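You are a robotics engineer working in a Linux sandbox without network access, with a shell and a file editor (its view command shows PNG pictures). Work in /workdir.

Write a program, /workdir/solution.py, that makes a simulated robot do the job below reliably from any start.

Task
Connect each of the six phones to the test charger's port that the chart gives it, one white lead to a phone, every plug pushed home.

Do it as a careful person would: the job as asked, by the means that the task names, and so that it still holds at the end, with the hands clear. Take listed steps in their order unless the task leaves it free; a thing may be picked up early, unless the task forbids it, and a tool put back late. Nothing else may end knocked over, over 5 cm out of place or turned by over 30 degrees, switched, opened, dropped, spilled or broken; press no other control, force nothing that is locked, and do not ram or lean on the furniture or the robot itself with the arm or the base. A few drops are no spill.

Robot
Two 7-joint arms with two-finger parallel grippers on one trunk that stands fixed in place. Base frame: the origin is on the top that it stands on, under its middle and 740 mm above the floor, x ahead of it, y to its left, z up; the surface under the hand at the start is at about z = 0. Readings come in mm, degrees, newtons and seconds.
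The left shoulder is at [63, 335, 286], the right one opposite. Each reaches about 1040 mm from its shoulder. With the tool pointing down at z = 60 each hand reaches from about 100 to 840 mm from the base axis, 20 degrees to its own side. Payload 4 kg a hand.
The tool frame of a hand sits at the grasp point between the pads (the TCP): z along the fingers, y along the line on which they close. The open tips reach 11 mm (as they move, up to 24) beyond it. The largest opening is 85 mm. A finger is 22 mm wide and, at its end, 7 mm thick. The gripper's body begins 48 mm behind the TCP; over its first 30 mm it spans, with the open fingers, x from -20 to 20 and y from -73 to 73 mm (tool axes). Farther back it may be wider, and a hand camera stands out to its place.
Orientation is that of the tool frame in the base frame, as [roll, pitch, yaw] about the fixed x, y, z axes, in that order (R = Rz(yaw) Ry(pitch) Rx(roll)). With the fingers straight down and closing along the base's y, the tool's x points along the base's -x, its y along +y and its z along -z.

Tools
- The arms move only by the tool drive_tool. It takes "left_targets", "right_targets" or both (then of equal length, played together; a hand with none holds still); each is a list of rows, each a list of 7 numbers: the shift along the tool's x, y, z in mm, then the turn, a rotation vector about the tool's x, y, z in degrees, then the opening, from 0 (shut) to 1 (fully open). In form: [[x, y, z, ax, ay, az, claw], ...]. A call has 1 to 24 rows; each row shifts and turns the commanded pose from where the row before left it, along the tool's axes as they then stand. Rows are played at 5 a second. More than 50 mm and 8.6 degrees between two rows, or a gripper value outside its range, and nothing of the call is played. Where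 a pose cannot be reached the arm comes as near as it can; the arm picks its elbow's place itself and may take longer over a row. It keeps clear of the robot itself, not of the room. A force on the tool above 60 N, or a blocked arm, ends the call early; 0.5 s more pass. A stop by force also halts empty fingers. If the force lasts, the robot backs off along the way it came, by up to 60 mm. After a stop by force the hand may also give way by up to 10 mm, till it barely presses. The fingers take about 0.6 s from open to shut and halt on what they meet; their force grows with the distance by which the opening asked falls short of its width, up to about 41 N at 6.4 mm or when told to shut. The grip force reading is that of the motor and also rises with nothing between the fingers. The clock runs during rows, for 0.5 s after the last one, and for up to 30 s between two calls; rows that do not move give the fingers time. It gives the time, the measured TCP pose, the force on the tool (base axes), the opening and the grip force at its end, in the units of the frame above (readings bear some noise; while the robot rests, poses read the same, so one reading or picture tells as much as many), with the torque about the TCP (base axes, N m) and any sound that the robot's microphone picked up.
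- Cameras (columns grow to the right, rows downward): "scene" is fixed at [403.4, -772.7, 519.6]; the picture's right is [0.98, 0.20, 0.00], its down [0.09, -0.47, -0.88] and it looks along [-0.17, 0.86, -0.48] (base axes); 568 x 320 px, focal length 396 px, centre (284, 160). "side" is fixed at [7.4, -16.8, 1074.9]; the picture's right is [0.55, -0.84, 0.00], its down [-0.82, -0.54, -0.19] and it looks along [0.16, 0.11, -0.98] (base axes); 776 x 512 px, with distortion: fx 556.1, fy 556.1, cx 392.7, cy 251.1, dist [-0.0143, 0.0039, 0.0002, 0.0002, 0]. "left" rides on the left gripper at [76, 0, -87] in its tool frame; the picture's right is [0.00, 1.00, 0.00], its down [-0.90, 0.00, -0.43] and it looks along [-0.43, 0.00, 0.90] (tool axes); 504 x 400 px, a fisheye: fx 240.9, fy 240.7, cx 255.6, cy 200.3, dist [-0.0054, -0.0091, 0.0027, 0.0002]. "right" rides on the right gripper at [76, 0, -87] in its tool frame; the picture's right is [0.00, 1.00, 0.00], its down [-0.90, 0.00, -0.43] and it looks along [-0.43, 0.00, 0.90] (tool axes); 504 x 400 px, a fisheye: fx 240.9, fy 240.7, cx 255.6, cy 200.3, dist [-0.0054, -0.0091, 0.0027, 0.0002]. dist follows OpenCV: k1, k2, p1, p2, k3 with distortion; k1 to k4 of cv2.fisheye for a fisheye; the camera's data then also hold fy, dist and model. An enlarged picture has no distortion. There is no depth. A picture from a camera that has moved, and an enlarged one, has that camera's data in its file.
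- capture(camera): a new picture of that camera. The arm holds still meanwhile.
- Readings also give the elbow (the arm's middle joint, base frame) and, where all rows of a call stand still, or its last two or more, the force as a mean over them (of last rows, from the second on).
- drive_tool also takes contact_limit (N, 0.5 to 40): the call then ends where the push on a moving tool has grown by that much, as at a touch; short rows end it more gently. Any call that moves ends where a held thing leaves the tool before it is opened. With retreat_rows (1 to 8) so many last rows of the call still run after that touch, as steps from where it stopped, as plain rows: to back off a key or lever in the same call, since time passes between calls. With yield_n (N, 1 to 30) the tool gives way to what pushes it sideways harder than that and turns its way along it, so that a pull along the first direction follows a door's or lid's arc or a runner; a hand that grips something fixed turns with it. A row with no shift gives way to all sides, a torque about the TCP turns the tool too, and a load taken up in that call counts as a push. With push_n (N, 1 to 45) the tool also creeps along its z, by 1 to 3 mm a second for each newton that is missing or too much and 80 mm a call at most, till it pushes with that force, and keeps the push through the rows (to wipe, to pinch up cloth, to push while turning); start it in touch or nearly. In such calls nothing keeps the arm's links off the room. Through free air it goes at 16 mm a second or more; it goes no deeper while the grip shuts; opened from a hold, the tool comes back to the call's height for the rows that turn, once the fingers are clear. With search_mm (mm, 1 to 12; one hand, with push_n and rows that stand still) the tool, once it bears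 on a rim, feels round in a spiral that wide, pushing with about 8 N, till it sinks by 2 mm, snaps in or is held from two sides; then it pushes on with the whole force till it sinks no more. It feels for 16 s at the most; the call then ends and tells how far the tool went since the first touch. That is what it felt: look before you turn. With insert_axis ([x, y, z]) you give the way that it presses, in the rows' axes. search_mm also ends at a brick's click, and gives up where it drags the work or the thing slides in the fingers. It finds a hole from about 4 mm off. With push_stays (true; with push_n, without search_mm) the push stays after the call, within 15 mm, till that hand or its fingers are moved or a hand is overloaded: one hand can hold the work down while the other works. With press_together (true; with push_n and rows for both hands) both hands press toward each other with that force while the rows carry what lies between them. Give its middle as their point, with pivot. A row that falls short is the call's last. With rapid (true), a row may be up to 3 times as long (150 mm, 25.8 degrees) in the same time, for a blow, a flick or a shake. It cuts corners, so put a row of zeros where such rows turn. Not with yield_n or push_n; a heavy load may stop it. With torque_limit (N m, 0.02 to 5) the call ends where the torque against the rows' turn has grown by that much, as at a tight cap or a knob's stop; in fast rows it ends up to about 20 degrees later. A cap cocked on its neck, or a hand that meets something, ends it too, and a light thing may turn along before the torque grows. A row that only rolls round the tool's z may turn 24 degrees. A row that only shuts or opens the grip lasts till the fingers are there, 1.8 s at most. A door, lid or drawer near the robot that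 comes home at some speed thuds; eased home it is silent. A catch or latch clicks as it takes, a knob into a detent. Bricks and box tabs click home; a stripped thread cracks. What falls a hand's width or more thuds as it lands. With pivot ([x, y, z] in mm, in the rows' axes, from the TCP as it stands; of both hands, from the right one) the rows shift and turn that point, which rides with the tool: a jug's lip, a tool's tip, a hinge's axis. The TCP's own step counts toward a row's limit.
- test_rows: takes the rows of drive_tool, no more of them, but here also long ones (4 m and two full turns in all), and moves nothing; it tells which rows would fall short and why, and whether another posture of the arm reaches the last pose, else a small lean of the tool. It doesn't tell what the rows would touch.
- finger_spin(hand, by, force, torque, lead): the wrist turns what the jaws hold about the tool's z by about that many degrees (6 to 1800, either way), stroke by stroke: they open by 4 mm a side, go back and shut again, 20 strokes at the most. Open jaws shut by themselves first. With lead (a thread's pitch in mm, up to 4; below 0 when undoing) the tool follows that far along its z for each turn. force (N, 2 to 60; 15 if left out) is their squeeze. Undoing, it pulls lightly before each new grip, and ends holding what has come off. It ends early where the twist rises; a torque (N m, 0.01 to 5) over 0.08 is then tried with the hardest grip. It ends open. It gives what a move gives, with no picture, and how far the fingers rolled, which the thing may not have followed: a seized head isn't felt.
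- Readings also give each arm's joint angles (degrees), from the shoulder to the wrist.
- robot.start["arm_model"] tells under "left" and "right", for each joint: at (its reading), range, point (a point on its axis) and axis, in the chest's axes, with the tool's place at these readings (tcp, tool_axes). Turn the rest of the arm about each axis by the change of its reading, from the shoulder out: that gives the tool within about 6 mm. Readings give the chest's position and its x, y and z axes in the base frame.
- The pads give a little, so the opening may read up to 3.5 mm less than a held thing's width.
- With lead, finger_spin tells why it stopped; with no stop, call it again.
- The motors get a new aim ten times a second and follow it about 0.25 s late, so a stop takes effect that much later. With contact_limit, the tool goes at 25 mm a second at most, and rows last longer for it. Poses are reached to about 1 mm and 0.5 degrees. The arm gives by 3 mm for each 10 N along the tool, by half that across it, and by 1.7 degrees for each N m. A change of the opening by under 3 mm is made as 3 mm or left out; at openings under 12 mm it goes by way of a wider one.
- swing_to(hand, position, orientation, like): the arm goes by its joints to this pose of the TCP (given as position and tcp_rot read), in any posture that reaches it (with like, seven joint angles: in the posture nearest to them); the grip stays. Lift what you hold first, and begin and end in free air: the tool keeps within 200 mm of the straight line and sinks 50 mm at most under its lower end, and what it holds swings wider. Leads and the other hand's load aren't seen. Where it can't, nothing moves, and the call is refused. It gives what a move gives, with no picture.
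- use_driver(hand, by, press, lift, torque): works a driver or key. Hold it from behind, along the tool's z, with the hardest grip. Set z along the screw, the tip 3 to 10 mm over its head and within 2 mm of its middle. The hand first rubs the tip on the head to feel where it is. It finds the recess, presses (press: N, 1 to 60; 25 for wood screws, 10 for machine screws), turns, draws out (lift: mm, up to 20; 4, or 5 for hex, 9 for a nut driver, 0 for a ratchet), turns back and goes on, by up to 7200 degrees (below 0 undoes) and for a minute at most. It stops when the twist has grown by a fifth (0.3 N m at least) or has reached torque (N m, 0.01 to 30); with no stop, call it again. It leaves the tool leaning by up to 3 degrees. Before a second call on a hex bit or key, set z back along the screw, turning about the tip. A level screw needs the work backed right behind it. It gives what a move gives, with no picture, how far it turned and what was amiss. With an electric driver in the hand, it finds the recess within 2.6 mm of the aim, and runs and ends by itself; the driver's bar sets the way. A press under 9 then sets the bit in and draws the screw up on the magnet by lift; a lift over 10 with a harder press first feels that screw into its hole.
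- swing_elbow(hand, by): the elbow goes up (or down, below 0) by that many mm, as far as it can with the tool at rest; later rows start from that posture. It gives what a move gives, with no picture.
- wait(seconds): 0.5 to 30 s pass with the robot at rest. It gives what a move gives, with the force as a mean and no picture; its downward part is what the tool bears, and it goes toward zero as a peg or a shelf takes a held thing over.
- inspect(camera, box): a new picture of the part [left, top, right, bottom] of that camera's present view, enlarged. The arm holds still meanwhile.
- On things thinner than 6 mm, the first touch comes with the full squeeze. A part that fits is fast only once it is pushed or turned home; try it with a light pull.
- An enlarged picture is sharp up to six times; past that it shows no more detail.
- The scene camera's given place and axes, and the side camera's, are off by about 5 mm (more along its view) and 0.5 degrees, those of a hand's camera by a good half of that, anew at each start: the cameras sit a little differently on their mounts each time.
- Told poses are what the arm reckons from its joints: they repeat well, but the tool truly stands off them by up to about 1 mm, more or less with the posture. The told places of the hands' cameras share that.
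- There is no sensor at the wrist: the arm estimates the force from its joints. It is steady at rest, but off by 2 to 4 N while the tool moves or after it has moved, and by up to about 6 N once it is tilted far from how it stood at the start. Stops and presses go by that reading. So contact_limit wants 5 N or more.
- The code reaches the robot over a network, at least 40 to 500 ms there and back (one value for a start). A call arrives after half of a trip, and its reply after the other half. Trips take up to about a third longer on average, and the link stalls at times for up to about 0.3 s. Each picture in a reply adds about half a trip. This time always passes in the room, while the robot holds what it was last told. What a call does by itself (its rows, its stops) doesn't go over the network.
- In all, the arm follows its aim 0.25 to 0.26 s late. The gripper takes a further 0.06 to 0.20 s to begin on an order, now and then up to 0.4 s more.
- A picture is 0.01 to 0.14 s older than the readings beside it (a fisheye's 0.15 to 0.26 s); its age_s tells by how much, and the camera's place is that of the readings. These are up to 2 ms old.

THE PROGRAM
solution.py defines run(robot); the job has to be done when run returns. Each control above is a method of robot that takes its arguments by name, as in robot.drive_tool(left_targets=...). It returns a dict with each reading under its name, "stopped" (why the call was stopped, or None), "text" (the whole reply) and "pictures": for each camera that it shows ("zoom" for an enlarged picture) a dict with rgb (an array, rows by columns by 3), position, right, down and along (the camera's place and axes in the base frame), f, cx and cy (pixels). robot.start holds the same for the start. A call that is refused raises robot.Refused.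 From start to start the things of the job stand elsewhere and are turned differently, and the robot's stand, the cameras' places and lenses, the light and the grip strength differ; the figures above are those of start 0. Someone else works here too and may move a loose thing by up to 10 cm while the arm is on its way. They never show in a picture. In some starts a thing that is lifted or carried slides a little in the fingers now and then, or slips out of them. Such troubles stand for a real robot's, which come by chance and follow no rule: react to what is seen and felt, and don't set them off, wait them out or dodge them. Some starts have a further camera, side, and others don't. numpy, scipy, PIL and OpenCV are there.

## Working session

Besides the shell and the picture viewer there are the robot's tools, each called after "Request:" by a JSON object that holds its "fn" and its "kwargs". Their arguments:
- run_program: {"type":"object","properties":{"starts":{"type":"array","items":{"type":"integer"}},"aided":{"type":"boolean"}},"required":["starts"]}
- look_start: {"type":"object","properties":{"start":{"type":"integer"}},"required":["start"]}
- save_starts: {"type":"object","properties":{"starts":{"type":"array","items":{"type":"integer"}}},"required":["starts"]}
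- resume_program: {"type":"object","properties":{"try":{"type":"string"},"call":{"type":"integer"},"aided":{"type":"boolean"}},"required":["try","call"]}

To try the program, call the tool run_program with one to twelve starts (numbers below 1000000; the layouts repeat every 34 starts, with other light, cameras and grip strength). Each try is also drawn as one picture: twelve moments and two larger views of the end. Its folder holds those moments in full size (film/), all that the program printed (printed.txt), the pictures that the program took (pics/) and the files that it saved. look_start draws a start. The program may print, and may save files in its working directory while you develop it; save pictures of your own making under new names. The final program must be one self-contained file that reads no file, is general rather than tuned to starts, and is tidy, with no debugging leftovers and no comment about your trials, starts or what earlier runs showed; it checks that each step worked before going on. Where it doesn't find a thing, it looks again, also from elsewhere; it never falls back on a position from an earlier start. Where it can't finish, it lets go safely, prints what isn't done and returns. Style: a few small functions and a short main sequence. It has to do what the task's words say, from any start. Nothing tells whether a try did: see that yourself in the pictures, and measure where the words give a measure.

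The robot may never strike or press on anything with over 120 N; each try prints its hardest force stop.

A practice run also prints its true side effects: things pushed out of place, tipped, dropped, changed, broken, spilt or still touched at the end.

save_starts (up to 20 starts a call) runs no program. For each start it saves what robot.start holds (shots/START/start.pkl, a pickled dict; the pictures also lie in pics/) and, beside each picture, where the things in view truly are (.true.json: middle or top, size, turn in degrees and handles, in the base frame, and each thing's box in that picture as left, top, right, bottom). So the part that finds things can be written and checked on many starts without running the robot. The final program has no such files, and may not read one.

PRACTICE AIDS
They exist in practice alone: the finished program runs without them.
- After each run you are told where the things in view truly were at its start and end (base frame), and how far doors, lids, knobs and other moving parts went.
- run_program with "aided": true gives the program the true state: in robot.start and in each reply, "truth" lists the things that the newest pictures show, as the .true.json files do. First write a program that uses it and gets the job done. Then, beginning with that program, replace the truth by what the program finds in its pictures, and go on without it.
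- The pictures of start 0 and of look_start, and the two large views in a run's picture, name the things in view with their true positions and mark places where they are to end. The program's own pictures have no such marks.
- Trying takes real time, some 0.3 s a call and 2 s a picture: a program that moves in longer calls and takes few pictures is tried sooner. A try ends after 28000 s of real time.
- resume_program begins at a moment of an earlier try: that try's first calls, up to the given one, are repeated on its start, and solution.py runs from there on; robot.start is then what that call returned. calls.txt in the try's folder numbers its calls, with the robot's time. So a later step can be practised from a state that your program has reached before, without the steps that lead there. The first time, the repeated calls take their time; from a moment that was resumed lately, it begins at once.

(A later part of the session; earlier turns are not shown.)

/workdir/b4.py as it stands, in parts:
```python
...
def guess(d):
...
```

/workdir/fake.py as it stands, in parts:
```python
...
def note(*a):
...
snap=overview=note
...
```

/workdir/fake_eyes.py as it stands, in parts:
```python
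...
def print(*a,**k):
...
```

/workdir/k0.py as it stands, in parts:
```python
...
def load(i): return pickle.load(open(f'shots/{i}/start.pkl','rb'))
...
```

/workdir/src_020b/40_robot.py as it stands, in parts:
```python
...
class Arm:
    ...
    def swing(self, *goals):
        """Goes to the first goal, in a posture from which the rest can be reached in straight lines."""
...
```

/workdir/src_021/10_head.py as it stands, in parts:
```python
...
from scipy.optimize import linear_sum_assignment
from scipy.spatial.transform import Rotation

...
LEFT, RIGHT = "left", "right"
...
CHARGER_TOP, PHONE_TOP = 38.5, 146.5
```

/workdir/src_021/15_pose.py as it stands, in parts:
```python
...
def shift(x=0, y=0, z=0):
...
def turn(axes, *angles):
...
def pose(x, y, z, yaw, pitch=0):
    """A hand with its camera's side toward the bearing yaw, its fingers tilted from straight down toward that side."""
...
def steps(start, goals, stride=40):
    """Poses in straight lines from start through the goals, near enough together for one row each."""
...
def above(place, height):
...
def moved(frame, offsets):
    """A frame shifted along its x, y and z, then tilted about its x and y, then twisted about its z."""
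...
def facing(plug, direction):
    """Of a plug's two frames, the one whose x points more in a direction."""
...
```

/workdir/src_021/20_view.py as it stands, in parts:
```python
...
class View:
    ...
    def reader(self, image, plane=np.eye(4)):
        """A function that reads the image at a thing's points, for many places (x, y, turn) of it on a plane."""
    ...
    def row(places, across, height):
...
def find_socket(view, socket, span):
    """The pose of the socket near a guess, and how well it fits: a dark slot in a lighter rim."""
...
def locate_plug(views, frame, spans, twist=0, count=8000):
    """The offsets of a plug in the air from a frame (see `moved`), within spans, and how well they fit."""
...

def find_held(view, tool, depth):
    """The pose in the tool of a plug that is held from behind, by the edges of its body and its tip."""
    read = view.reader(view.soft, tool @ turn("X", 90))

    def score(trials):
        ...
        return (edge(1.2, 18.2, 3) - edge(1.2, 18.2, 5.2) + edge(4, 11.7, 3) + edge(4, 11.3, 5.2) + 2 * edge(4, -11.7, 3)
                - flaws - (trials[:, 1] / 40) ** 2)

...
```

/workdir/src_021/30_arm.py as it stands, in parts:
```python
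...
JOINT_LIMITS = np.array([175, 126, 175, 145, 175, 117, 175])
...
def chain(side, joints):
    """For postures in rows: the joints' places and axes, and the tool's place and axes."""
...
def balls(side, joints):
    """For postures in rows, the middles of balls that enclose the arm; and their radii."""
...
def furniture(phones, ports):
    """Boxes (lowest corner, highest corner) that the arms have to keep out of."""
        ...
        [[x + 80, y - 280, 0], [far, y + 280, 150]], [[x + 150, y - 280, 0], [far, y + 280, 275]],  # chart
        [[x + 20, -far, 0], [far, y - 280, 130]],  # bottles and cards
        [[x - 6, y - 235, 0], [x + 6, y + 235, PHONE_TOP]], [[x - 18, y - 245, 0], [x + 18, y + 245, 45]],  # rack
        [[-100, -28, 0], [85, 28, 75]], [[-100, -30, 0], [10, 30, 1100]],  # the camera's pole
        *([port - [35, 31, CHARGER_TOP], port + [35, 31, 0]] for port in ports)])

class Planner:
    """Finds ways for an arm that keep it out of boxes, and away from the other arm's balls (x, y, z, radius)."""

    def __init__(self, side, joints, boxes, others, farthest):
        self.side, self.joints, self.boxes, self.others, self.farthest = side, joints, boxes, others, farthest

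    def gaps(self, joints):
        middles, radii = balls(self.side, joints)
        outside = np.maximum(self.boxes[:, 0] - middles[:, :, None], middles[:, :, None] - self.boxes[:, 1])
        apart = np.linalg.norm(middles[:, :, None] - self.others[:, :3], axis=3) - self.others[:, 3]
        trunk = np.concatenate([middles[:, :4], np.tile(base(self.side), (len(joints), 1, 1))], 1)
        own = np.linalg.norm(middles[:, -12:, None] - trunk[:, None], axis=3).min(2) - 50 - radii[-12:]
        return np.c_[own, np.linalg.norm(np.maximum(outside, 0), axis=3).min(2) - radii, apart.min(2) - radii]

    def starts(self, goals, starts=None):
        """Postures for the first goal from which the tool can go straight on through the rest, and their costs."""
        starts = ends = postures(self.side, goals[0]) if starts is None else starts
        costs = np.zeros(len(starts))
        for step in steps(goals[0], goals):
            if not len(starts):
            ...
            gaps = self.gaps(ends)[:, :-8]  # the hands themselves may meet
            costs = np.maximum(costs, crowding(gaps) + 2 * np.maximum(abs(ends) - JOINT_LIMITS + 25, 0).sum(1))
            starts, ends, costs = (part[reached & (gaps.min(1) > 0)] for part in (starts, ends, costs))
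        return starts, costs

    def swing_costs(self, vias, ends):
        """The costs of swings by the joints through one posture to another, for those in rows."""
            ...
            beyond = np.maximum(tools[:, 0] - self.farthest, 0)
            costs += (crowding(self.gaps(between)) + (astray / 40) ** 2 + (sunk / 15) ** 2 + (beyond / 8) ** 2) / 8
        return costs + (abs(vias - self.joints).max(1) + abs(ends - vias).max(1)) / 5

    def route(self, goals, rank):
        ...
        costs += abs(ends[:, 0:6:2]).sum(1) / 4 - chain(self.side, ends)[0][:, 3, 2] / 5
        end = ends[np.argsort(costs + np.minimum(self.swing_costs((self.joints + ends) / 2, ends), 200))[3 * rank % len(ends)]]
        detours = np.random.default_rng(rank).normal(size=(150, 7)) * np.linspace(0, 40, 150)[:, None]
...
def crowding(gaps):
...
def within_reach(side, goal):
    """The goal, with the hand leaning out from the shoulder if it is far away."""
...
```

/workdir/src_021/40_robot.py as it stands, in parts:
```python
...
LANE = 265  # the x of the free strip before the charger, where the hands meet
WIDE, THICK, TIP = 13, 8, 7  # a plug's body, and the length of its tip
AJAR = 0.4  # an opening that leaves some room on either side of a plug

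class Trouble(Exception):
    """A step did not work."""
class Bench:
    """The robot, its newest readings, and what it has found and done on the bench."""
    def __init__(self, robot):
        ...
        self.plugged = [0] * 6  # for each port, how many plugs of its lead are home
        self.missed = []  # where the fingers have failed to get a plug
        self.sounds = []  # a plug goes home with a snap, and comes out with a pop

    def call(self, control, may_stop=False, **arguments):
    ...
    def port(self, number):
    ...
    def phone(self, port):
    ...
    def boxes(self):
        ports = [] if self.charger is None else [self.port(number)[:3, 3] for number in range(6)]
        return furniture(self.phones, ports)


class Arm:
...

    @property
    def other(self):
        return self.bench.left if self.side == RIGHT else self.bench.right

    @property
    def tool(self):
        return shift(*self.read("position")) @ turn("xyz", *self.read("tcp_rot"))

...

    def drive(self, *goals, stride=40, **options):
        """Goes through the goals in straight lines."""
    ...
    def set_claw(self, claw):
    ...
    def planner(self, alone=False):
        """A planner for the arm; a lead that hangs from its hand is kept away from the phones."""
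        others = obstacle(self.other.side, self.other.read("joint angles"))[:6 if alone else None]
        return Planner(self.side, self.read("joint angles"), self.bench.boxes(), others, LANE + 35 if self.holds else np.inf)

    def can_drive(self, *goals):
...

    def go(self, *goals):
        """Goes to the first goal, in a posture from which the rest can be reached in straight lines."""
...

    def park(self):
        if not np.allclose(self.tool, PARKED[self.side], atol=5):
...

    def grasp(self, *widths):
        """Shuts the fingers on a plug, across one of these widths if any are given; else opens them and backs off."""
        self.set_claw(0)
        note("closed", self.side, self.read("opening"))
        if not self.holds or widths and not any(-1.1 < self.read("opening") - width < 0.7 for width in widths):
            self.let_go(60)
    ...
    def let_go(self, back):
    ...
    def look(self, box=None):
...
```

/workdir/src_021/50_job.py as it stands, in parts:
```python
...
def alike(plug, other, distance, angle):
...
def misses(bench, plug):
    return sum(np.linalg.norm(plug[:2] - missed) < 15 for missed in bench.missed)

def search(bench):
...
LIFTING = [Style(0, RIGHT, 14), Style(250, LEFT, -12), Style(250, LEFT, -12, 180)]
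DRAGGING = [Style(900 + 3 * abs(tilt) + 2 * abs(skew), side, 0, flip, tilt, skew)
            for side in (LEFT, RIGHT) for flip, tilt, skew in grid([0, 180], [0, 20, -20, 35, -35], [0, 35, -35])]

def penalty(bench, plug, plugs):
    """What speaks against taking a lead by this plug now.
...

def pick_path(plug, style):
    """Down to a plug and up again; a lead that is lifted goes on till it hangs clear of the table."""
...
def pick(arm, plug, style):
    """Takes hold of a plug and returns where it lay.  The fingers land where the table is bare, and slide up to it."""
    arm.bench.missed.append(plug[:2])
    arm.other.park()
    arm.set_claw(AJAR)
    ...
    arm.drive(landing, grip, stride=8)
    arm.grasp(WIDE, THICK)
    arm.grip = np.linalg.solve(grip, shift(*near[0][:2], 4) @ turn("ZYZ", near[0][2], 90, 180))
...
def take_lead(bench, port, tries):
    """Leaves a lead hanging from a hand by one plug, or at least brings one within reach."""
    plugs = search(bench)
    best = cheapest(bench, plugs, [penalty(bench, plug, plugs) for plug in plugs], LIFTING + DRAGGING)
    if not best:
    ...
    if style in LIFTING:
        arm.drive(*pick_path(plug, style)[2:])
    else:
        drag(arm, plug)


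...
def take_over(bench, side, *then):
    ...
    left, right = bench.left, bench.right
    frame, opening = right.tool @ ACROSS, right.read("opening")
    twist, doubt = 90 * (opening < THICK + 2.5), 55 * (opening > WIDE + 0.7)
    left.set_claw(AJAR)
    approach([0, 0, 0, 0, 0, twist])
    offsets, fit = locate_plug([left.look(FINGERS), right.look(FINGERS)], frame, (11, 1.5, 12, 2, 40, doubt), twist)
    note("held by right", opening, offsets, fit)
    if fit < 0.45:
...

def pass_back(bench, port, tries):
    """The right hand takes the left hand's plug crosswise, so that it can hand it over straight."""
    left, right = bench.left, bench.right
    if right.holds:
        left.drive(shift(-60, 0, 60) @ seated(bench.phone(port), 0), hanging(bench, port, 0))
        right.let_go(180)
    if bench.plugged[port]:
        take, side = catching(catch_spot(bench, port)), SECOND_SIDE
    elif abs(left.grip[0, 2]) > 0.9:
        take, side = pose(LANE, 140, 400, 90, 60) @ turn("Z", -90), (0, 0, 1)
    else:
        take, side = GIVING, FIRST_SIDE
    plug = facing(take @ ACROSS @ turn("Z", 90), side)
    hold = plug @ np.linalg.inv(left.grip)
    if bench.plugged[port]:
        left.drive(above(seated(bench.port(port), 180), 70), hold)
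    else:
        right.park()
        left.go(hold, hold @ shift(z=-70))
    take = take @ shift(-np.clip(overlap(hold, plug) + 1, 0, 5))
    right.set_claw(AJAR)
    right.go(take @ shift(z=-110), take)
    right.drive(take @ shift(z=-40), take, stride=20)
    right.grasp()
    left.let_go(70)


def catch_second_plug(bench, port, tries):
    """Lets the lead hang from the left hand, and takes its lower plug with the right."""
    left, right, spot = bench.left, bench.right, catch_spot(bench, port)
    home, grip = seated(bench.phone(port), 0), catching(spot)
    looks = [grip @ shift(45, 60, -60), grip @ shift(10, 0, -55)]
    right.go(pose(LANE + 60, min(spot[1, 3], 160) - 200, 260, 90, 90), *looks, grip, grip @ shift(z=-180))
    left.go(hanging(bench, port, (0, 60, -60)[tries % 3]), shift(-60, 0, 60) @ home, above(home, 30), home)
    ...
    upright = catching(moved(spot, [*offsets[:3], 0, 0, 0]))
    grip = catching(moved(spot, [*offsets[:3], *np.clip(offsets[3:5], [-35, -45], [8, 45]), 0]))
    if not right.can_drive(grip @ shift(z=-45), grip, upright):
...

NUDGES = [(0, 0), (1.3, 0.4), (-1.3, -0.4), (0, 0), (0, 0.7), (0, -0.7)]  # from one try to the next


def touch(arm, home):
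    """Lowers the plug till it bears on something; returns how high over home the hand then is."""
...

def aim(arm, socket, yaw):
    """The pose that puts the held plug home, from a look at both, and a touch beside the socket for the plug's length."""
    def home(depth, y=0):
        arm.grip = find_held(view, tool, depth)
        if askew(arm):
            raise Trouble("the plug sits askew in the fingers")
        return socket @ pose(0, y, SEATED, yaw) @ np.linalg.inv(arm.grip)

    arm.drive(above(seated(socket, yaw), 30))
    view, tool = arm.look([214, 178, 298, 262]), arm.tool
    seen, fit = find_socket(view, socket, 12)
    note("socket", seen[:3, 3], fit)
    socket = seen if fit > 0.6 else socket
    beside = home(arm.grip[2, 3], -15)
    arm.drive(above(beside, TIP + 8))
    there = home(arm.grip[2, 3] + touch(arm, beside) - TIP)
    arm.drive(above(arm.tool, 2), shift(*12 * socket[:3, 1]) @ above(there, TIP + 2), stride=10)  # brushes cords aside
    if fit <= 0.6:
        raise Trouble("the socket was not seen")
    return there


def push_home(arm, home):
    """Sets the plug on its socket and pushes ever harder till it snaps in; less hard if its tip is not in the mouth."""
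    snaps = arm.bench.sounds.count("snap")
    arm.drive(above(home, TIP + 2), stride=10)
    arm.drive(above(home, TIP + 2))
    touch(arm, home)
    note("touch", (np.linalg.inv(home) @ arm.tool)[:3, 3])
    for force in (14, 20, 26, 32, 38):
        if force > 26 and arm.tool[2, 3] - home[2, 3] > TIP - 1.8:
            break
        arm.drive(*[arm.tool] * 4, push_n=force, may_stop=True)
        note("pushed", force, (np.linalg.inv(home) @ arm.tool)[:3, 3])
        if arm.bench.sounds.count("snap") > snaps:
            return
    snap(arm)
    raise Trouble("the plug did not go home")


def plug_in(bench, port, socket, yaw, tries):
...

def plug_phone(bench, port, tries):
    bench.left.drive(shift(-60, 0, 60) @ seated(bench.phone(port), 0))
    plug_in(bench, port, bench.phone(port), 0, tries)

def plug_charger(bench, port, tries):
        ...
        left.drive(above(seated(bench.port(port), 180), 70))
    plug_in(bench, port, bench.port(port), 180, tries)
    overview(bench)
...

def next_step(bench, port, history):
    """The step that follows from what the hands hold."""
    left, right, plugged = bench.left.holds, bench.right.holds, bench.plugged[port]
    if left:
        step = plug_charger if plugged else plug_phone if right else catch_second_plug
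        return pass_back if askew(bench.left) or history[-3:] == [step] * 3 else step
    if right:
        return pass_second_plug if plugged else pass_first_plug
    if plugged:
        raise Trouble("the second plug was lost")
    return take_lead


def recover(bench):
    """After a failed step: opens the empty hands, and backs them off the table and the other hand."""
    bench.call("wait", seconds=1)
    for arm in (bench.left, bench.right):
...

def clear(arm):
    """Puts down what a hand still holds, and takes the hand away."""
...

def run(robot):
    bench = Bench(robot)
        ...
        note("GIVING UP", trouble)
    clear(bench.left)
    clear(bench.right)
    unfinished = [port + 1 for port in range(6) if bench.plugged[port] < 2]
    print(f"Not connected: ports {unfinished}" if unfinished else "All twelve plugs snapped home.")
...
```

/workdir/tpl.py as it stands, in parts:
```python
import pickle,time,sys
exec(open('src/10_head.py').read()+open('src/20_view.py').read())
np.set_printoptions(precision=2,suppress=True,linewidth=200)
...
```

```bash
cd /workdir
python3 - <<'E'
import re
def sub(f,a,b,n=1):
    s=open(f).read()
    assert s.count(a)>=1,(f,a)
    open(f,'w').write(s.replace(a,b) if n==0 else s.replace(a,b,n))
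A='src/30_arm.py'
sub(A,"""        [[x + 20, -far, 0], [far, y - 280, 130]],  # bottles and cards
""","""        [[x + 20, -far, 0], [far, y - 280, 130]],  # bottles and cards
        [[x - 255, y - 660, 0], [x + 20, y - 410, 33]],  # caddy
""")
sub(A,'''class Planner:
    """Finds ways for an arm that keep it out of boxes, and away from the other arm's balls (x, y, z, radius)."""

    def __init__(self, side, joints, boxes, others, farthest):
        self.side, self.joints, self.boxes, self.others, self.farthest = side, joints, boxes, others, farthest

    def gaps(self, joints):
        middles, radii = balls(self.side, joints)
        outside = np.maximum(self.boxes[:, 0] - middles[:, :, None], middles[:, :, None] - self.boxes[:, 1])
        apart''','''def arch(port, phone):
    """The box round a finished cord, which rises from its sockets and bows to the left."""
    return [np.minimum(port, phone) - [60, 30, CHARGER_TOP], np.maximum(port, phone) + [40, 90, 90]]


def box_gaps(boxes, middles, radii):
    outside = np.maximum(boxes[:, 0] - middles[:, :, None], middles[:, :, None] - boxes[:, 1])
    return np.linalg.norm(np.maximum(outside, 0), axis=3).min(2, initial=np.inf) - radii


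class Planner:
    """Finds ways for an arm: out of the furniture, off the other arm's balls, and as far as can be clear of arches."""

    def __init__(self, side, joints, boxes, arches, others, farthest):
        self.side, self.joints, self.farthest = side, joints, farthest
        self.boxes, self.arches, self.others = boxes, arches, others

    def gaps(self, joints):
        middles, radii = balls(self.side, joints)
        apart''')
sub(A,'''        return np.c_[own, np.linalg.norm(np.maximum(outside, 0), axis=3).min(2) - radii, apart.min(2) - radii]
''','''        return np.c_[own, box_gaps(self.boxes, middles, radii), apart.min(2) - radii]

    def snarl(self, joints):
        return crowding(np.maximum(box_gaps(self.arches, *balls(self.side, joints)), 0))
''')
sub(A,'''        costs = np.zeros(len(starts))
''','''        costs = np.zeros((len(starts), 2))
''')
sub(A,'''            costs = np.maximum(costs, crowding(gaps) + 2 * np.maximum(abs(ends) - JOINT_LIMITS + 25, 0).sum(1))
''','''            strain = 2 * np.maximum(abs(ends) - JOINT_LIMITS + 25, 0).sum(1)
            costs = np.maximum(costs, np.c_[crowding(gaps) + strain, self.snarl(ends)])
''')
sub(A,"        return starts, costs\n","        return starts, costs.sum(1)\n")
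sub(A,'''            costs += (crowding(self.gaps(between)) + (astray / 40) ** 2 + (sunk / 15) ** 2 + (beyond / 8) ** 2) / 8
        return costs + (abs''','''            costs += crowding(self.gaps(between)) + self.snarl(between) + (astray / 40) ** 2 + (sunk / 15) ** 2 + (beyond / 8) ** 2
        return costs / 8 + (abs''')
sub(A,"np.minimum(self.swing_costs((self.joints + ends) / 2, ends), 200)","np.minimum(direct, direct.min() + 200)")
sub(A,"        end = ends[np.argsort(","        direct = self.swing_costs((self.joints + ends) / 2, ends)\n        end = ends[np.argsort(")

B='src/40_robot.py'
sub(B,'''        self.missed = []  # where the fingers have failed to get a plug
''','''        self.lying = []  # the plugs that were last seen on the table
        self.missed = []  # those that the fingers have failed to get
''')
sub(B,'''        return furniture(self.phones, ports)
''','''        arches = [arch(ports[port], self.phone(port)[:3, 3]) for port in range(6) if self.plugged[port] == 2]
        return furniture(self.phones, ports), np.reshape(arches, (-1, 2, 3))
''')
sub(B,'''self.bench.boxes(), others''','''*self.bench.boxes(), others''')
s=open(B).read()
a=s.index("    def go(self");b=s.index("    def park(")
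s=s[:a]+'''    def swing(self, joints, goal=None):
        """Swings to a posture; in two halves, if the robot finds no way for the whole."""
        _, _, (place,), (axes,) = chain(self.side, joints[None])
        if goal is not None:
            place, axes = goal[:3, 3], goal[:3, :3]
        try:
            self.bench.call("swing_to", hand=self.side, position=place.tolist(), like=joints.tolist(),
                            orientation=Rotation.from_matrix(axes).as_euler("xyz", degrees=True).tolist())
        except self.bench.robot.Refused:
            if abs(joints - self.read("joint angles")).max() < 25:
                raise
            self.swing((joints + self.read("joint angles")) / 2)
            self.swing(joints, goal)

    def go(self, *goals, near=90):
        """Goes to the first goal, in a posture from which the rest can be reached in straight lines.

        A goal that is near is itself reached in a straight line, if that can be done.
        """
        if len(steps(self.tool, goals[:1], 15)) <= near / 15 and self.can_drive(*goals):
            return self.drive(goals[0])
        for rank in range(5):
            route = self.planner().route(goals, rank)
            if not route:
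                break
            with suppress(self.bench.robot.Refused):
                for joints in route[:-1]:
                    self.swing(joints)
                return self.swing(route[-1], goals[0])
        raise Trouble(f"the {self.side} arm has no way to {goals[0][:3, 3].round()}")

'''+s[b:]
s=s.replace('''        if not self.holds or widths and not any(-1.1 < self.read("opening") - width < 0.7 for width in widths):''','''        if not self.holds or flat and not self.across:''')
s=s.replace('''    def grasp(self, *widths):
        """Shuts the fingers on a plug, across one of these widths if any are given; else opens them and backs off."""''','''    def grasp(self, flat=False):
        """Shuts the fingers on a plug, flat on two of its faces if that is asked for; else opens them and backs off."""''')
s=s.replace('''    def drive(self, *goals''','''    @property
    def across(self):
        """Across which of a plug's sizes the fingers are shut, if they lie flat on its body."""
        opening = self.read("opening")
        return WIDE if -1.1 < opening - WIDE < 0.7 else THICK if -1.1 < opening - THICK < 0.1 else None

    def drive(self, *goals''')
open(B,'w').write(s)

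V='src/20_view.py'
sub(V,'''def find_held(view, tool, depth):
    """The pose in the tool of a plug that is held from behind, by the edges of its body and its tip."""
    read = view.reader(view.soft, tool @ turn("X", 90))
''','''def find_held(view, tool, guess):
    """The pose in the tool of a plug that is held from behind, as deep as a guess; by the edges of its body and tip."""
    read, depth = view.reader(view.soft, tool @ turn("X", 90)), guess[2, 3]
''')
sub(V,"- flaws - (trials[:, 1] / 40) ** 2)","- flaws - ((trials[:, 0] - guess[0, 3]) / 20) ** 2 - (trials[:, 1] / 40) ** 2)")

J='src/50_job.py'
sub(J,"    return sum(np.linalg.norm(plug[:2] - missed) < 15 for missed in bench.missed)","    return sum(alike(plug, missed, 15, 40) for missed in bench.missed)")
s=open(J).read()
a=s.index("def penalty(");b=s.index("def pick_path(")
s=s[:a]+'''def twins(plugs):
    """The leads that lie folded in a U: pairs of plugs side by side, first the left one as their tips point."""
    return [(plug, other) for plug in plugs for other in plugs
            if alike(np.r_[plug[:2] - 42 * turn("Z", plug[2])[:2, 1], plug[2]], other, 8, 12)]


def leg(plug):
    """Points from a folded lead's plug back to its bend."""
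    return plug[:2] - np.arange(-20, 186, 5)[:, None] * turn("Z", plug[2])[:2, 0]


def penalty(bench, plug, plugs):
    """What speaks against taking a lead by this plug now.

    Leads on the left and near the charger come first, since finished cords will arch over them.  A lead whose bend
    lies across another lead would carry that one along.  And a finished cord bows to the left, away from the free
    sockets, if the phone gets the left plug of the two.
    """
    def crossed(points):
        return np.exp(-(cdist(points, others).min(initial=np.inf) / 10) ** 2)

    pairs, cost = twins(plugs), 1000 * misses(bench, plug)
    own = next((pair for pair in pairs if any(plug is end for end in pair)), None)
    if own is None:
        return cost + 1500
    others = np.reshape([leg(end) for pair in pairs if pair is not own for end in pair], (-1, 2))
    bend = np.linspace(leg(own[0])[-6:], leg(own[1])[-6:], 9).reshape(-1, 2)
    x, y, _ = np.mean(own, 0) - bench.charger
    return cost - 5 * x - 4000 * (y > 0) + 3000 * crossed(bend) + 700 * crossed(leg(plug)) + 150 * (plug is own[1])


'''+s[b:]
s=s.replace("    arm.bench.missed.append(plug[:2])\n    arm.other","    arm.bench.missed.append(plug)\n    arm.other").replace("arm.bench.missed.append(plug[:2])","arm.bench.missed.append(plug)")
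s=s.replace("arm.grasp(WIDE, THICK)","arm.grasp(flat=True)")
s=s.replace("    plugs = search(bench)\n    best","    plugs = bench.lying = search(bench)\n    best")
s=s.replace("        arm.drive(*pick_path(plug, style)[2:])\n    else:\n        drag(arm, plug)\n",'''        arm.drive(*pick_path(plug, style)[2:], stride=25)
    else:
        drag(arm, plug)


def regain_second_plug(bench, port, tries):
    """The left hand picks up a lead's second plug, which has fallen to the table."""
    left, spot = bench.left, catch_spot(bench, port)[:3, 3]
    bench.right.park()
    left.set_claw(1)
    left.go(pose(LANE, spot[1] + (0, 80, -80)[tries % 3], 300, 0))
    plugs = loose_plugs(bench, left.look(), 250)
    plugs = [plug for plug in plugs if np.linalg.norm(plug[:2] - bench.phone(port)[:2, 3]) < 350
             and not any(alike(plug, old, 15, 25) for old in bench.lying)]
    note("regain", plugs)
    best = cheapest(bench, plugs, [1000 * misses(bench, plug) + np.linalg.norm(plug[:2] - spot[:2]) for plug in plugs], REGAINING)
    if not best:
        raise Trouble("the second plug was not found within reach")
    pick(left, *best)
    left.drive(above(left.tool, 100))


def put_down(bench, port=None, tries=0):
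    """Lays what the hands hold on the table."""
    for arm in (bench.right, bench.left):
        x, y, z = arm.tool[:3, 3]
        for height in (50, 100, 150, z) if arm.holds else ():
            down = shift(LANE - 30 - x, 0.3 * (z - height) * np.sign(100 - y), height - z) @ arm.tool
            path = [shift(LANE - 30 - x) @ arm.tool, down]
            if arm.can_drive(*path):
                arm.drive(*path, stride=25)
                break
        if arm.holds:
            arm.let_go(70)
''')
s=s.replace('''DRAGGING = [''','''REGAINING = [Style(0, LEFT, -12, flip) for flip in (0, 180)]
DRAGGING = [''')
s=s.replace('''    frame, opening = right.tool @ ACROSS, right.read("opening")
    twist, doubt = 90 * (opening < THICK + 2.5), 55 * (opening > WIDE + 0.7)
''','''    frame, twist, doubt = right.tool @ ACROSS, 90 * (right.read("opening") < THICK + 2.5), 0 if right.across else 90
''').replace('note("held by right", opening,','note("held by right", right.read("opening"),')
a=s.index("def pass_back(");b=s.index("def catch_second_plug(")
s=s[:a]+'''def pass_back(bench, port, tries):
    """The right hand takes the left hand's plug crosswise, so that it can hand it over straight."""
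    left, right, tethered = bench.left, bench.right, bench.plugged[port]
    if right.holds:
        left.go(shift(-60, 0, 60) @ seated(bench.phone(port), 0), near=ANY)
        left.go(hanging(bench, port, 0), near=ANY)
        right.let_go(180)
    level = catching(catch_spot(bench, port)) if tethered else GIVING
    if abs(left.grip[0, 2]) > 0.9:  # picked up from the table
        take, side = (level if tethered else pose(LANE, 140, 400, 90, 60)) @ turn("Z", -90), (0, 0, 1)
    else:
        take, side = level, SECOND_SIDE if tethered else FIRST_SIDE
    plug = facing(take @ ACROSS @ turn("Z", 90), side)
    hold = plug @ np.linalg.inv(left.grip)
    if not tethered:
        right.park()
    left.go(hold, hold @ shift(z=-70), near=ANY if tethered else 0)
    right.set_claw(AJAR)
    right.go(take @ shift(z=-110), take, *[level] * tethered)
    right.drive(take @ shift(z=-60))
    offsets, fit = locate_plug([left.look(FINGERS), right.look(FINGERS)], plug, (8, 1.5, 10, 2, 20, 0))
    note("held by left", offsets, fit)
    seen = moved(plug, offsets) if fit > 0.45 else plug
    take = shift(*seen[:3, 3] - plug[:3, 3]) @ take @ shift(-np.clip(overlap(hold, seen) + 1, 0, 7))
    right.drive(take @ shift(z=-40), take, stride=20)
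    right.grasp(flat=True)
    left.let_go(70)
    if tethered:
        left.drive(above(left.tool, 60))
        right.drive(level)


'''+s[b:]
s=s.replace("np.clip(offsets[3:5], [-35, -45], [8, 45])","np.clip(offsets[3:5], [-35, -45], [0, 45])")
a=s.index("NUDGES = ");b=s.index("def touch(")
s=s[:a]+"SIGHT = [214, 178, 298, 262]  # the part of the left camera's picture that shows a held plug and its socket\n\n\n"+s[b:]
a=s.index("def aim(");b=s.index("def plug_phone(")
s=s[:a]+'''def aim(arm, socket, yaw):
    """The pose that puts the held plug home: from a look at both, a touch beside the socket, and a close look."""
    def home(y=0):
        return socket @ pose(0, y, SEATED, yaw) @ np.linalg.inv(arm.grip)

    def measure(longer):
        arm.grip = find_held(view, tool, shift(z=longer) @ arm.grip)
        if askew(arm):
            raise Trouble("the plug sits askew in the fingers")

    arm.drive(above(seated(socket, yaw), 30))
    view, tool = arm.look(SIGHT), arm.tool
    seen, fit = find_socket(view, socket, 12)
    note("socket", seen[:3, 3], fit)
    socket, span = (seen, 4) if fit > 0.6 else (socket, 12)
    measure(0)
    arm.drive(above(home(-15), TIP + 8))
    measure(touch(arm, home(-15)) - TIP)
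    arm.drive(above(arm.tool, 2), above(home(12), TIP + 2), stride=10)  # brushes cords aside
    arm.drive(above(home(), TIP + 2) @ shift(-4.5), stride=10)
    socket, fit = find_socket(arm.look(SIGHT), socket, span)
    note("close", socket[:3, 3] - seen[:3, 3], fit)
    if fit <= 0.6:
        raise Trouble("the socket was not seen")
    return home()


def push_home(arm, home):
    """Sets the plug on its socket and pushes ever harder till it snaps in; less hard if its tip is not in the mouth."""
    snaps = arm.bench.sounds.count("snap")
    arm.drive(above(home, TIP + 2), stride=10)
    arm.drive(above(home, TIP + 2))
    height = touch(arm, home)
    note("touch", (np.linalg.inv(home) @ arm.tool)[:3, 3])
    for force in (14, 20, 26, 32, 38):
        arm.drive(*[above(home, height)] * 4, push_n=force, may_stop=True)
        note("pushed", force, (np.linalg.inv(home) @ arm.tool)[:3, 3])
        if arm.bench.sounds.count("snap") > snaps:
            return
        *aside, height = arm.tool[:3, 3] - home[:3, 3]
        if force >= 20 and height > TIP - 1.2 or np.linalg.norm(aside) > 3:
            break
    snap(arm)
    raise Trouble("the plug did not go home")


def plug_in(bench, port, socket, yaw):
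    """Pushes the left hand's plug home, and lets go of it."""
    left = bench.left
    try:
        home = aim(left, socket, yaw)
        push_home(left, home)
    except Trouble:
        left.drive(above(left.tool, 25))
        raise
    bench.plugged[port] += 1
    left.set_claw(AJAR)
    left.drive(above(home, 30), within_reach(LEFT, above(home, 120)))


'''+s[b:]
s=s.replace("plug_in(bench, port, bench.phone(port), 0, tries)","plug_in(bench, port, bench.phone(port), 0)").replace("plug_in(bench, port, bench.port(port), 180, tries)","plug_in(bench, port, bench.port(port), 180)")
a=s.index("def next_step(");b=s.index("def recover(")
s=s[:a]+'''def next_step(bench, port, history):
    """The step that follows from what the hands hold; another way is taken after three failures in a row."""
    def stuck(step):
        return history[-3:] == [step] * 3

    left, right, plugged = bench.left.holds, bench.right.holds, bench.plugged[port]
    if left:
        step = plug_charger if plugged else plug_phone if right else catch_second_plug
        return put_down if stuck(pass_back) else pass_back if askew(bench.left) or stuck(step) else step
    if right:
        step = pass_second_plug if plugged else pass_first_plug
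        return put_down if stuck(step) else step
    return regain_second_plug if plugged else take_lead


'''+s[b:]
a=s.index("def clear(");b=s.index("def run(")
s=s[:a]+'''def clear(bench):
    """Puts down what the hands still hold, and takes them away."""
    for step in (lambda: put_down(bench), bench.left.park, bench.right.park):
        with suppress(Trouble, bench.robot.Refused):
            step()


'''+s[b:]
s=s.replace("    clear(bench.left)\n    clear(bench.right)\n","    clear(bench)\n")
open(J,'w').write(s)
sub('src/10_head.py',"from scipy.spatial.transform","from scipy.spatial.distance import cdist\nfrom scipy.spatial.transform")
sub(B,"AJAR = 0.4","ANY = 2000  # farther than any move\nAJAR = 0.4")
E
cat fake.py fake_eyes.py allfake.sh
```

```text
"""kinematic rehearsal of the real program: python3 fake.py layouts..."""
import sys,glob,pickle,time,traceback
exec(''.join(open(f).read() for f in sorted(glob.glob('/workdir/src/*.py'))))
import warnings;warnings.simplefilter('ignore')
np.set_printoptions(precision=0,suppress=True,linewidth=200)
D=pickle.load(open('/workdir/v/lay.pkl','rb'));V='-v' in sys.argv;MIX='-m' in sys.argv
def note(*a):
    if a and a[0] in('TROUBLE','GIVING UP','drag'): print('  ',F.i,*a)
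    if a and a[0]=='pick': F.styles.append(a[3][1][0]+('' if a[3][2] else 'D'))
snap=overview=note
O={LEFT:RIGHT,RIGHT:LEFT}
def who(): return '/'.join(f.name for f in traceback.extract_stack() if f.name not in('<module>','run','connect','call','drive','swing','who','swing_to','drive_tool','check','main','attempt','go','park','set_claw','let_go'))
class Fake:
    class Refused(Exception): pass
    def __init__(s,i):
        s.i=i;s.start=pickle.load(open(f'/workdir/shots/{i}/start.pkl','rb'));s.ph,s.ch,P=D[i];s.plugs=[np.array(p[:3]) for p in P]
        s.q={h:np.array(s.start[h+'_joint angles']) for h in O};s.T={h:shift(*s.start[h+'_position'])@turn('xyz',*s.start[h+'_tcp_rot']) for h in O};s.op={h:85 for h in O};s.t=0;s.worst=[]
        s.boxes=furniture(s.ph,[(shift(*s.ch[:2],35)@turn('Z',s.ch[2])@shift(y=p))[:3,3] for p in PORTS]);s.fetches=0;s.styles=[];s.held=None;s.n=0
    def rep(s,**k):
        r=dict(stopped=None,text='',clock=s.t)
        for h in O: r.update({h+'_position':s.T[h][:3,3],h+'_tcp_rot':Rotation.from_matrix(s.T[h][:3,:3]).as_euler('xyz',degrees=True),h+'_joint angles':s.q[h],h+'_opening':s.op[h],h+'_contact_force':[0,0,0]})
        return {**r,**k}
    def check(s,h,Q,kind,extra=''):
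        m,r=balls(h,np.array(Q));g=np.linalg.norm(np.maximum(np.maximum(s.boxes[:,0]-m[:,:,None],m[:,:,None]-s.boxes[:,1]),0),axis=3)-r[:,None]
        o=obstacle(O[h],s.q[O[h]]);a=(np.linalg.norm(m[:,:,None]-o[:,:3],axis=3)-o[:,3]).min(2)-r
        if kind=='rows': a=a[:,:-8];g=g[:,:-3]
        k=np.unravel_index(g.argmin(),g.shape);bad=g.min()<(15 if kind=='swing' else 3) or a.min()<10 or extra
        if bad or V and kind=='swing': print(f'  {s.i} {who()} {h[0]} {kind} room {g.min():.0f} (box{k[2]} ball{k[1]} at{k[0]}) arm {a.min():.0f} {extra}',s.T[h][:3,3],Q[-1])
    def swing_to(s,hand,position,orientation,like):
        q=np.array(like);Q=s.q[hand]+(q-s.q[hand])*np.linspace(0,1,21)[:,None];pp=chain(hand,Q)[2]
        dev=np.linalg.norm(pp-np.linspace(pp[0],pp[-1],21),axis=1).max();sink=min(pp[0,2],pp[-1,2])-pp[:,2].min()
        s.t+=abs(q-s.q[hand]).max()/20+.8;s.T[hand]=shift(*position)@turn('xyz',*orientation)
        s.check(hand,Q[1:],'swing',f'dev {dev:.0f} sink {sink:.0f}' if dev>195 or sink>48 else '');s.q[hand]=q;return s.rep()
    def drive_tool(s,**k):
        for h in O:
            rows=k.get(h+'_targets')
            if not rows: continue
            Q=[];ok=True
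            for r in rows:
                M=shift(*r[:3]);M[:3,:3]=Rotation.from_rotvec(r[3:6],degrees=True).as_matrix();s.T[h]=s.T[h]@M
                q,g=follow(h,s.q[h][None],s.T[h]);s.q[h]=q[0];Q.append(q[0]);ok&=g[0]
                was=s.op[h];low=s.T[h][2,3]<48 and abs(s.T[h][2,2])>.5;p=s.T[h][:2,3]
                if r[6]==0 and was>17:
                    s.n+=1;s.op[h]=13 if h==LEFT or low else (8,13,14.6)[s.n//2%3 if MIX and 'catch' in who() else 0]
                    if low:
                        s.held=s.plugs.pop(int(np.argmin([np.linalg.norm(o[:2]-p) for o in s.plugs])));s.at=p.copy()
                        s.twin=s.held if not s.plugs else s.plugs.pop(int(np.argmin([abs(np.linalg.norm(o[:2]-s.held[:2])-42)+abs(o[2]-s.held[2]) for o in s.plugs])))
                elif r[6]>0:
                    s.op[h]=r[6]*85
                    if was<17 and low: s.plugs+=[s.held+[*(p-s.at),0],s.twin];s.fetches+=1
            s.t+=len(rows)*.2+.5
            if 'push_n' in k: s.T[h][2,3]-=5
            if 'contact_limit' in k: s.touches=getattr(s,'touches',0)+1;s.T[h][2,3]+=6 if 'aim' in who() else 4.7
            s.check(h,Q,'rows','' if ok else 'LIMIT')
        return s.rep(text='heard: snap' if 'push_n' in k else '')
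    def capture(s,camera,box=None):
        T=s.T[camera];return dict(stopped=None,text='',pictures={n:dict(rgb=np.zeros((4,4,3),np.uint8),position=(T@[76,0,-87,1])[:3],right=T[:3,1],down=T[:3,:3]@[-.9,0,-.43],along=T[:3,:3]@[-.43,0,.9]) for n in(camera,'zoom')})
    inspect=capture
    def wait(s,seconds): s.t+=seconds;return s.rep()
exec(open('/workdir/fake_eyes.py').read())
for i in [int(a) for a in sys.argv[1:] if a.isdigit()]:
    F=Fake(i);t=time.time();n=len(F.plugs)
    try: run(F)
    except Trouble as e: print('  ',i,'TROUBLE',e,[f.name for f in traceback.extract_tb(e.__traceback__)][2:],[p[:3] for p in F.plugs])
    if V or '-t' in sys.argv: print(i,F.ph,F.ch,n,'T',round(F.t),'cpu',round(time.time()-t),*F.styles)
camera_error=lambda v,t:(np.zeros(3),5)
find_phones=lambda v:(F.ph,2,None)
find_chart=lambda v,p:(1,None)
find_charger=lambda v,g,*a:(F.ch,2)
pair_up=lambda a,b:[1,0,3,2,5,4]
find_socket=lambda v,s,span:(s,1)
def find_plugs(view,*ranges):
    if not F.plugs: F.plugs=[np.array([235.,40,90]),np.array([277.,40,90])]
    return [p.copy() for p in F.plugs if all(lo<x<hi for x,(lo,hi) in zip(p,ranges))]
RND=np.random.default_rng(1)
def locate_plug(v,f,s,twist=0,count=0):
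    if not MIX: return np.array([0,0,0,0,0,twist]),1
    if s[5]==90: return RND.uniform(-1,1,6)*[15,25,12,30,30,90],1
    return RND.uniform(-1,1,6)*[5,0,3,0,10,0]+[0,0,0,0,0,twist+(RND.choice([-32,32]) if s[5] else 0)],1
find_held=lambda v,t,d:shift(z=d)@turn('Y',RND.choice([-18,18]) if MIX and RND.random()<.1 else 0)
save_state=lambda *a:0
run_up=lambda v,p,a:np.zeros(3)
_print=print
def print(*a,**k):
    if not str(a[0]).startswith(('Port ','All twelve','Giving')) and 'askew' not in str(a[-1]): _print(*a,**k,flush=True)
cd /workdir; export OMP_NUM_THREADS=1 OPENBLAS_NUM_THREADS=1
timeout 3000 python3 fake.py $(seq 0 16) $@ > v/f1.txt 2>&1 & timeout 3000 python3 fake.py $(seq 17 33) $@ > v/f2.txt 2>&1; wait
awk '!s[$0]++' v/f1.txt v/f2.txt > v/f.txt
```

```bash
cd /workdir; python3 - <<'E'
s=open('fake_eyes.py').read()
s=s.replace("if s[5]==90: return","if count: return").replace("find_held=lambda v,t,d:shift(z=d)@","find_held=lambda v,t,d:shift(z=d[2,3])@")
open('fake_eyes.py','w').write(s)
E
cat > e1.py <<'E'
"""order of picks on the true layouts"""
import sys,glob,pickle
exec(''.join(open(f).read() for f in sorted(glob.glob('/workdir/src/*.py'))))
D=pickle.load(open('/workdir/v/lay.pkl','rb'))
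class RB: pass
for i in [int(a) for a in sys.argv[1:]]:
    r=RB();r.start=pickle.load(open(f'shots/{i}/start.pkl','rb'));b=Bench(r);b.phones,b.charger,P=D[i];b.pairs=[1,0,3,2,5,4];plugs=[np.array(p[:3],float) for p in P];out=[]
    for port in (0,1,3,2,5,4):
        if not plugs: break
        pen=[penalty(b,p,plugs) for p in plugs];best=cheapest(b,plugs,pen,LIFTING+DRAGGING)
        if not best: out.append('NONE');break
        p,st=best;prs=twins(plugs);own=next((q for q in prs if any(p is e for e in q)),(p,))
        oth=np.reshape([leg(e) for q in prs if q is not own for e in q],(-1,2));t=''
        if len(own)==2:
            db=cdist(np.linspace(leg(own[0])[-6:],leg(own[1])[-6:],9).reshape(-1,2),oth).min(initial=99);dl=cdist(leg(p),oth).min(initial=99)
            t=('!B%.0f'%db if db<12 else '')+('!l%.0f'%dl if dl<10 else '')+('' if p is own[0] else '~')
        else: t='?'
        c=min((b.left if st.side==LEFT else b.right).planner(alone=True).starts(pick_path(p,st))[1])
        out.append(f"{p[0]:.0f},{p[1]:.0f}{st.side[0].upper()}{'' if st in LIFTING else 'D'}{t}"+(f'({c:.0f})' if c>300 else ''))
        plugs=[q for q in plugs if not any(q is e for e in own)];b.plugged[port]=2
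    print(i,len(P),*out,flush=True)
E
export OMP_NUM_THREADS=1; (python3 e1.py $(seq 0 16) > v/e1.txt & python3 e1.py $(seq 17 33) > v/e2.txt; wait); cat v/e1.txt v/e2.txt
```

```text
0 12 342,215R 252,252R(594) 194,169R 297,-185R~ 184,-84R 95,-67R
1 12 380,334L~ 274,308R~(315) 207,232R 353,-150R 155,-58R!l1 152,37R
2 12 264,145R 125,65L 370,-200R 227,-115R~ 125,-77R~ 308,173R?(753)
3 12 420,639L!B7 188,579L~ 167,510LD 372,188R 266,193R 123,236R
4 12 384,278R~ 245,249R~ 202,311R 387,-111R 264,-39R 179,-43R
5 10 167,200R~ 322,228R!l2(808) 204,142R~ 313,-193R 197,-98R
6 11 362,244R~ 206,173R~ 364,-143R 286,-143R 197,-124R~ 169,113R?
7 11 387,-206R 283,-127R 224,72R!B1!l1~ 154,74R 193,-121R 284,140R?(409)
8 12 370,210R~ 127,173R~ 207,60R~ 375,-224R 260,-192R 192,-116R
9 12 355,170R~ 309,241R!l9(584) 215,84R~ 379,-222R 79,-136L!l1 166,-75R
10 12 371,296R~ 269,296R~ 223,224R 346,-147R!l7~ 217,3R 130,-10LD~
11 12 368,518L~ 240,409RD 158,439RD 382,64R 299,49R~ 187,137R
12 10 385,220R~ 310,221R!l9(650) 230,109R~ 322,-243R~ 220,-85R
13 10 323,409L 229,322R 201,84R 188,-22R 381,438L?(785) 414,430LD?(691)
14 10 391,275R 222,212R!l1 172,124R 261,-85R!B4!l1 175,-91R
15 10 306,235R~ 182,114R 228,221R~(562) 193,-180L 116,-160L? 159,-163L?
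16 10 387,275R~ 269,274R~(409) 134,120R 251,-94R 120,-127L
17 10 335,204R 224,261R!l6~(538) 196,159R~ 139,-88R 197,-8R(359)
18 10 341,232R 198,153R~ 75,114R 223,-160R 149,-50R
19 10 344,173R!l2 211,109R!l2 276,61R~(433) 213,-85R? 255,-86R? 171,-165L?
20 10 367,198R~ 199,151R 111,83R 179,-197L!l1 194,-94R
21 10 373,216R~ 205,104R~ 157,86R 234,-135R 117,-91R
22 10 409,391L 185,350R!l9 237,319R~(440) 196,13R!l1 211,94R
23 10 367,177R 233,177R!l2 204,88R 221,-140R 126,-82R
24 10 362,200R~ 194,47R~ 194,159R~ 313,-224R~ 135,-71R
25 10 343,596L!l7 264,470L 132,513LD 201,161R!l4 181,280R
26 10 374,322L~ 273,295R!l1~(461) 216,214R 275,-123R 148,-65R
27 10 341,214R 266,193R!l1 184,116R 320,-227R~ 238,-101R
28 10 367,292R!l1 272,215R~(442) 190,244R 184,-91R 197,1R
29 10 398,188R 227,60R~ 158,100R 165,-182L!l1 86,-151L
30 10 346,419L 241,288R(416) 184,360R 191,44R 275,-33R? 323,-47R?
31 10 382,217R 238,105R~ 184,61R 237,-133R~ 95,-139L
32 10 355,184R 231,109R~ 175,90R 207,-208L!l4 165,-113R
33 10 336,254R~ 224,271R~ 156,189R 180,-153L 188,-79R
```

```bash
cd /workdir; export OMP_NUM_THREADS=1 OPENBLAS_NUM_THREADS=1; (timeout 550 python3 fake.py 0 5 6 9 -t -m > v/f1.txt 2>&1 & timeout 550 python3 fake.py 2 8 12 13 -t -m > v/f2.txt 2>&1; wait); awk '!s[$0]++' v/f1.txt v/f2.txt | sed 's/  */ /g' | cut -c1-170 | head -60
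```

```text
 0 take_lead/pick r swing room 12 (box11 ball20 at19) arm 74 [101. 159. 393.] [ 11. -9. -56. 121. 106. -30. 22.]
 0 catch_second_plug l swing room -47 (box11 ball14 at18) arm 210 [-102. -262. 509.] [ -19. -12. -110. 113. 45. -30. -35.]
 0 catch_second_plug l swing room -46 (box11 ball14 at0) arm 107 [406. -95. 475.] [-48. -21. -93. 91. 5. 41. -25.]
 0 take_lead/pick r swing room 10 (box11 ball20 at19) arm 137 [ 79. 132. 314.] [ -5. 28. -85. 131. 93. -14. 38.]
 0 take_lead/pick r swing room 10 (box10 ball24 at19) arm 289 [ 99. -54. 84.] [ 30. 52. -85. 134. 63. 61. 97.]
 0 take_lead/pick r rows room 1 (box10 ball21 at2) arm 296 [ 99. -54. 24.] [ 35. 59. -74. 137. 78. 57. 88.]
 0 take_lead/pick/grasp r rows room 1 (box10 ball21 at0) arm 296 [ 99. -54. 24.] [ 35. 59. -74. 137. 78. 57. 88.]
0 [418. 46. 0.] [332. 24. -0.] 12 T 865 cpu 42 r r r r r r
 5 take_lead/pick r swing room 10 (box11 ball14 at2) arm 149 [326. 215. 84.] [ 42. 62. -54. 66. 49. 74. 15.]
 5 catch_second_plug r rows room 19 (box7 ball6 at4) arm 323 LIMIT [267. -24. 100.] [-56. 117. -56. 139. -18. -1. 150.]
 5 catch_second_plug/grasp r rows room 19 (box7 ball6 at0) arm 323 LIMIT [267. -24. 100.] [-56. 117. -56. 139. -18. -1. 150.]
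 5 catch_second_plug r rows room 19 (box7 ball6 at0) arm 323 LIMIT [267. -24. 100.] [-56. 117. -56. 139. -18. -1. 150.]
 5 pass_second_plug/take_over r rows room 19 (box7 ball6 at0) arm 68 LIMIT [267. -24. 100.] [-56. 117. -56. 139. -18. -1. 150.]
5 [414. 44. 0.] [334. 37. -6.] 10 T 988 cpu 44 r r r r r r
 6 pass_back l rows room 167 (box1 ball0 at1) arm 135 LIMIT [ 294. -119. 273.] [ 32. 43. -49. 64. -166. -90. -74.]
6 [470. 41. 0.] [369. 49. 7.] 11 T 944 cpu 47 r r r r r r
 9 TROUBLE 2 pass_back the left arm has no way to [272. 168. 475.]
 9 TROUBLE 6 pass_back the left arm has no way to [273. 169. 477.]
9 [467. -2. 0.] [367. -8. 14.] 12 T 1139 cpu 65 r r r r l r r r
2 [466. -5. 0.] [354. -28. 0.] 12 T 960 cpu 48 r l r r r r
 8 pass_back l swing room 2 (box11 ball24 at8) arm 155 [272. 26. 148.] [ 2. 74. -102. 103. 54. 92. 71.]
8 [471. -8. -0.] [364. 3. -3.] 12 T 1013 cpu 44 r r r r r r
 12 TROUBLE 5 pass_back the left arm has no way to [273. 170. 478.]
12 [472. -7. 0.] [373. 6. 14.] 10 T 979 cpu 55 r r r r r r r
13 [469. 192. 0.] [389. 180. 6.] 10 T 1062 cpu 62 l r r r l r
```

```bash
cd /workdir; export OMP_NUM_THREADS=1 OPENBLAS_NUM_THREADS=1; timeout 550 python3 fake.py 0 -t -m -v 2>&1 | sed 's/  */ /g' | grep -B7 -A2 "room -47" | cut -c1-170
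```

```text
 0 take_lead/pick r swing room 12 (box11 ball20 at19) arm 74 [101. 159. 393.] [ 11. -9. -56. 121. 106. -30. 22.]
 0 take_lead/pick r swing room 26 (box11 ball20 at0) arm 58 [328. 301. 408.] [ 30. 25. -53. 94. 75. 21. 5.]
 0 take_lead/pick r swing room 74 (box8 ball24 at13) arm 107 [251. 238. 84.] [ 50. 60. -50. 68. 44. 71. -12.]
 0 pass_first_plug r swing room 189 (box11 ball22 at13) arm 166 [265. 136. 453.] [ -35. 25. -107. 110. -3. 22. 31.]
 0 pass_first_plug/take_over/approach l swing room 109 (box2 ball6 at14) arm 54 [265. 182. 550.] [ -6. -12. -4. 79. 147. -110. -100.]
 0 catch_second_plug r swing room 206 (box11 ball22 at0) arm 89 [315. -15. 455.] [-52. 58. -99. 142. 57. -29. 24.]
 0 catch_second_plug r swing room 97 (box8 ball18 at16) arm 162 [ 325. -153. 260.] [-42. 49. -23. 136. 118. -74. -6.]
 0 catch_second_plug l swing room -47 (box11 ball14 at18) arm 210 [-102. -262. 509.] [ -19. -12. -110. 113. 45. -30. -35.]
 0 catch_second_plug l swing room -46 (box11 ball14 at0) arm 107 [406. -95. 475.] [-48. -21. -93. 91. 5. 41. -25.]
 0 catch_second_plug l swing room 47 (box11 ball6 at19) arm 182 [305. 47. 470.] [-76. -30. -77. 70. -35. 111. -14.]
```

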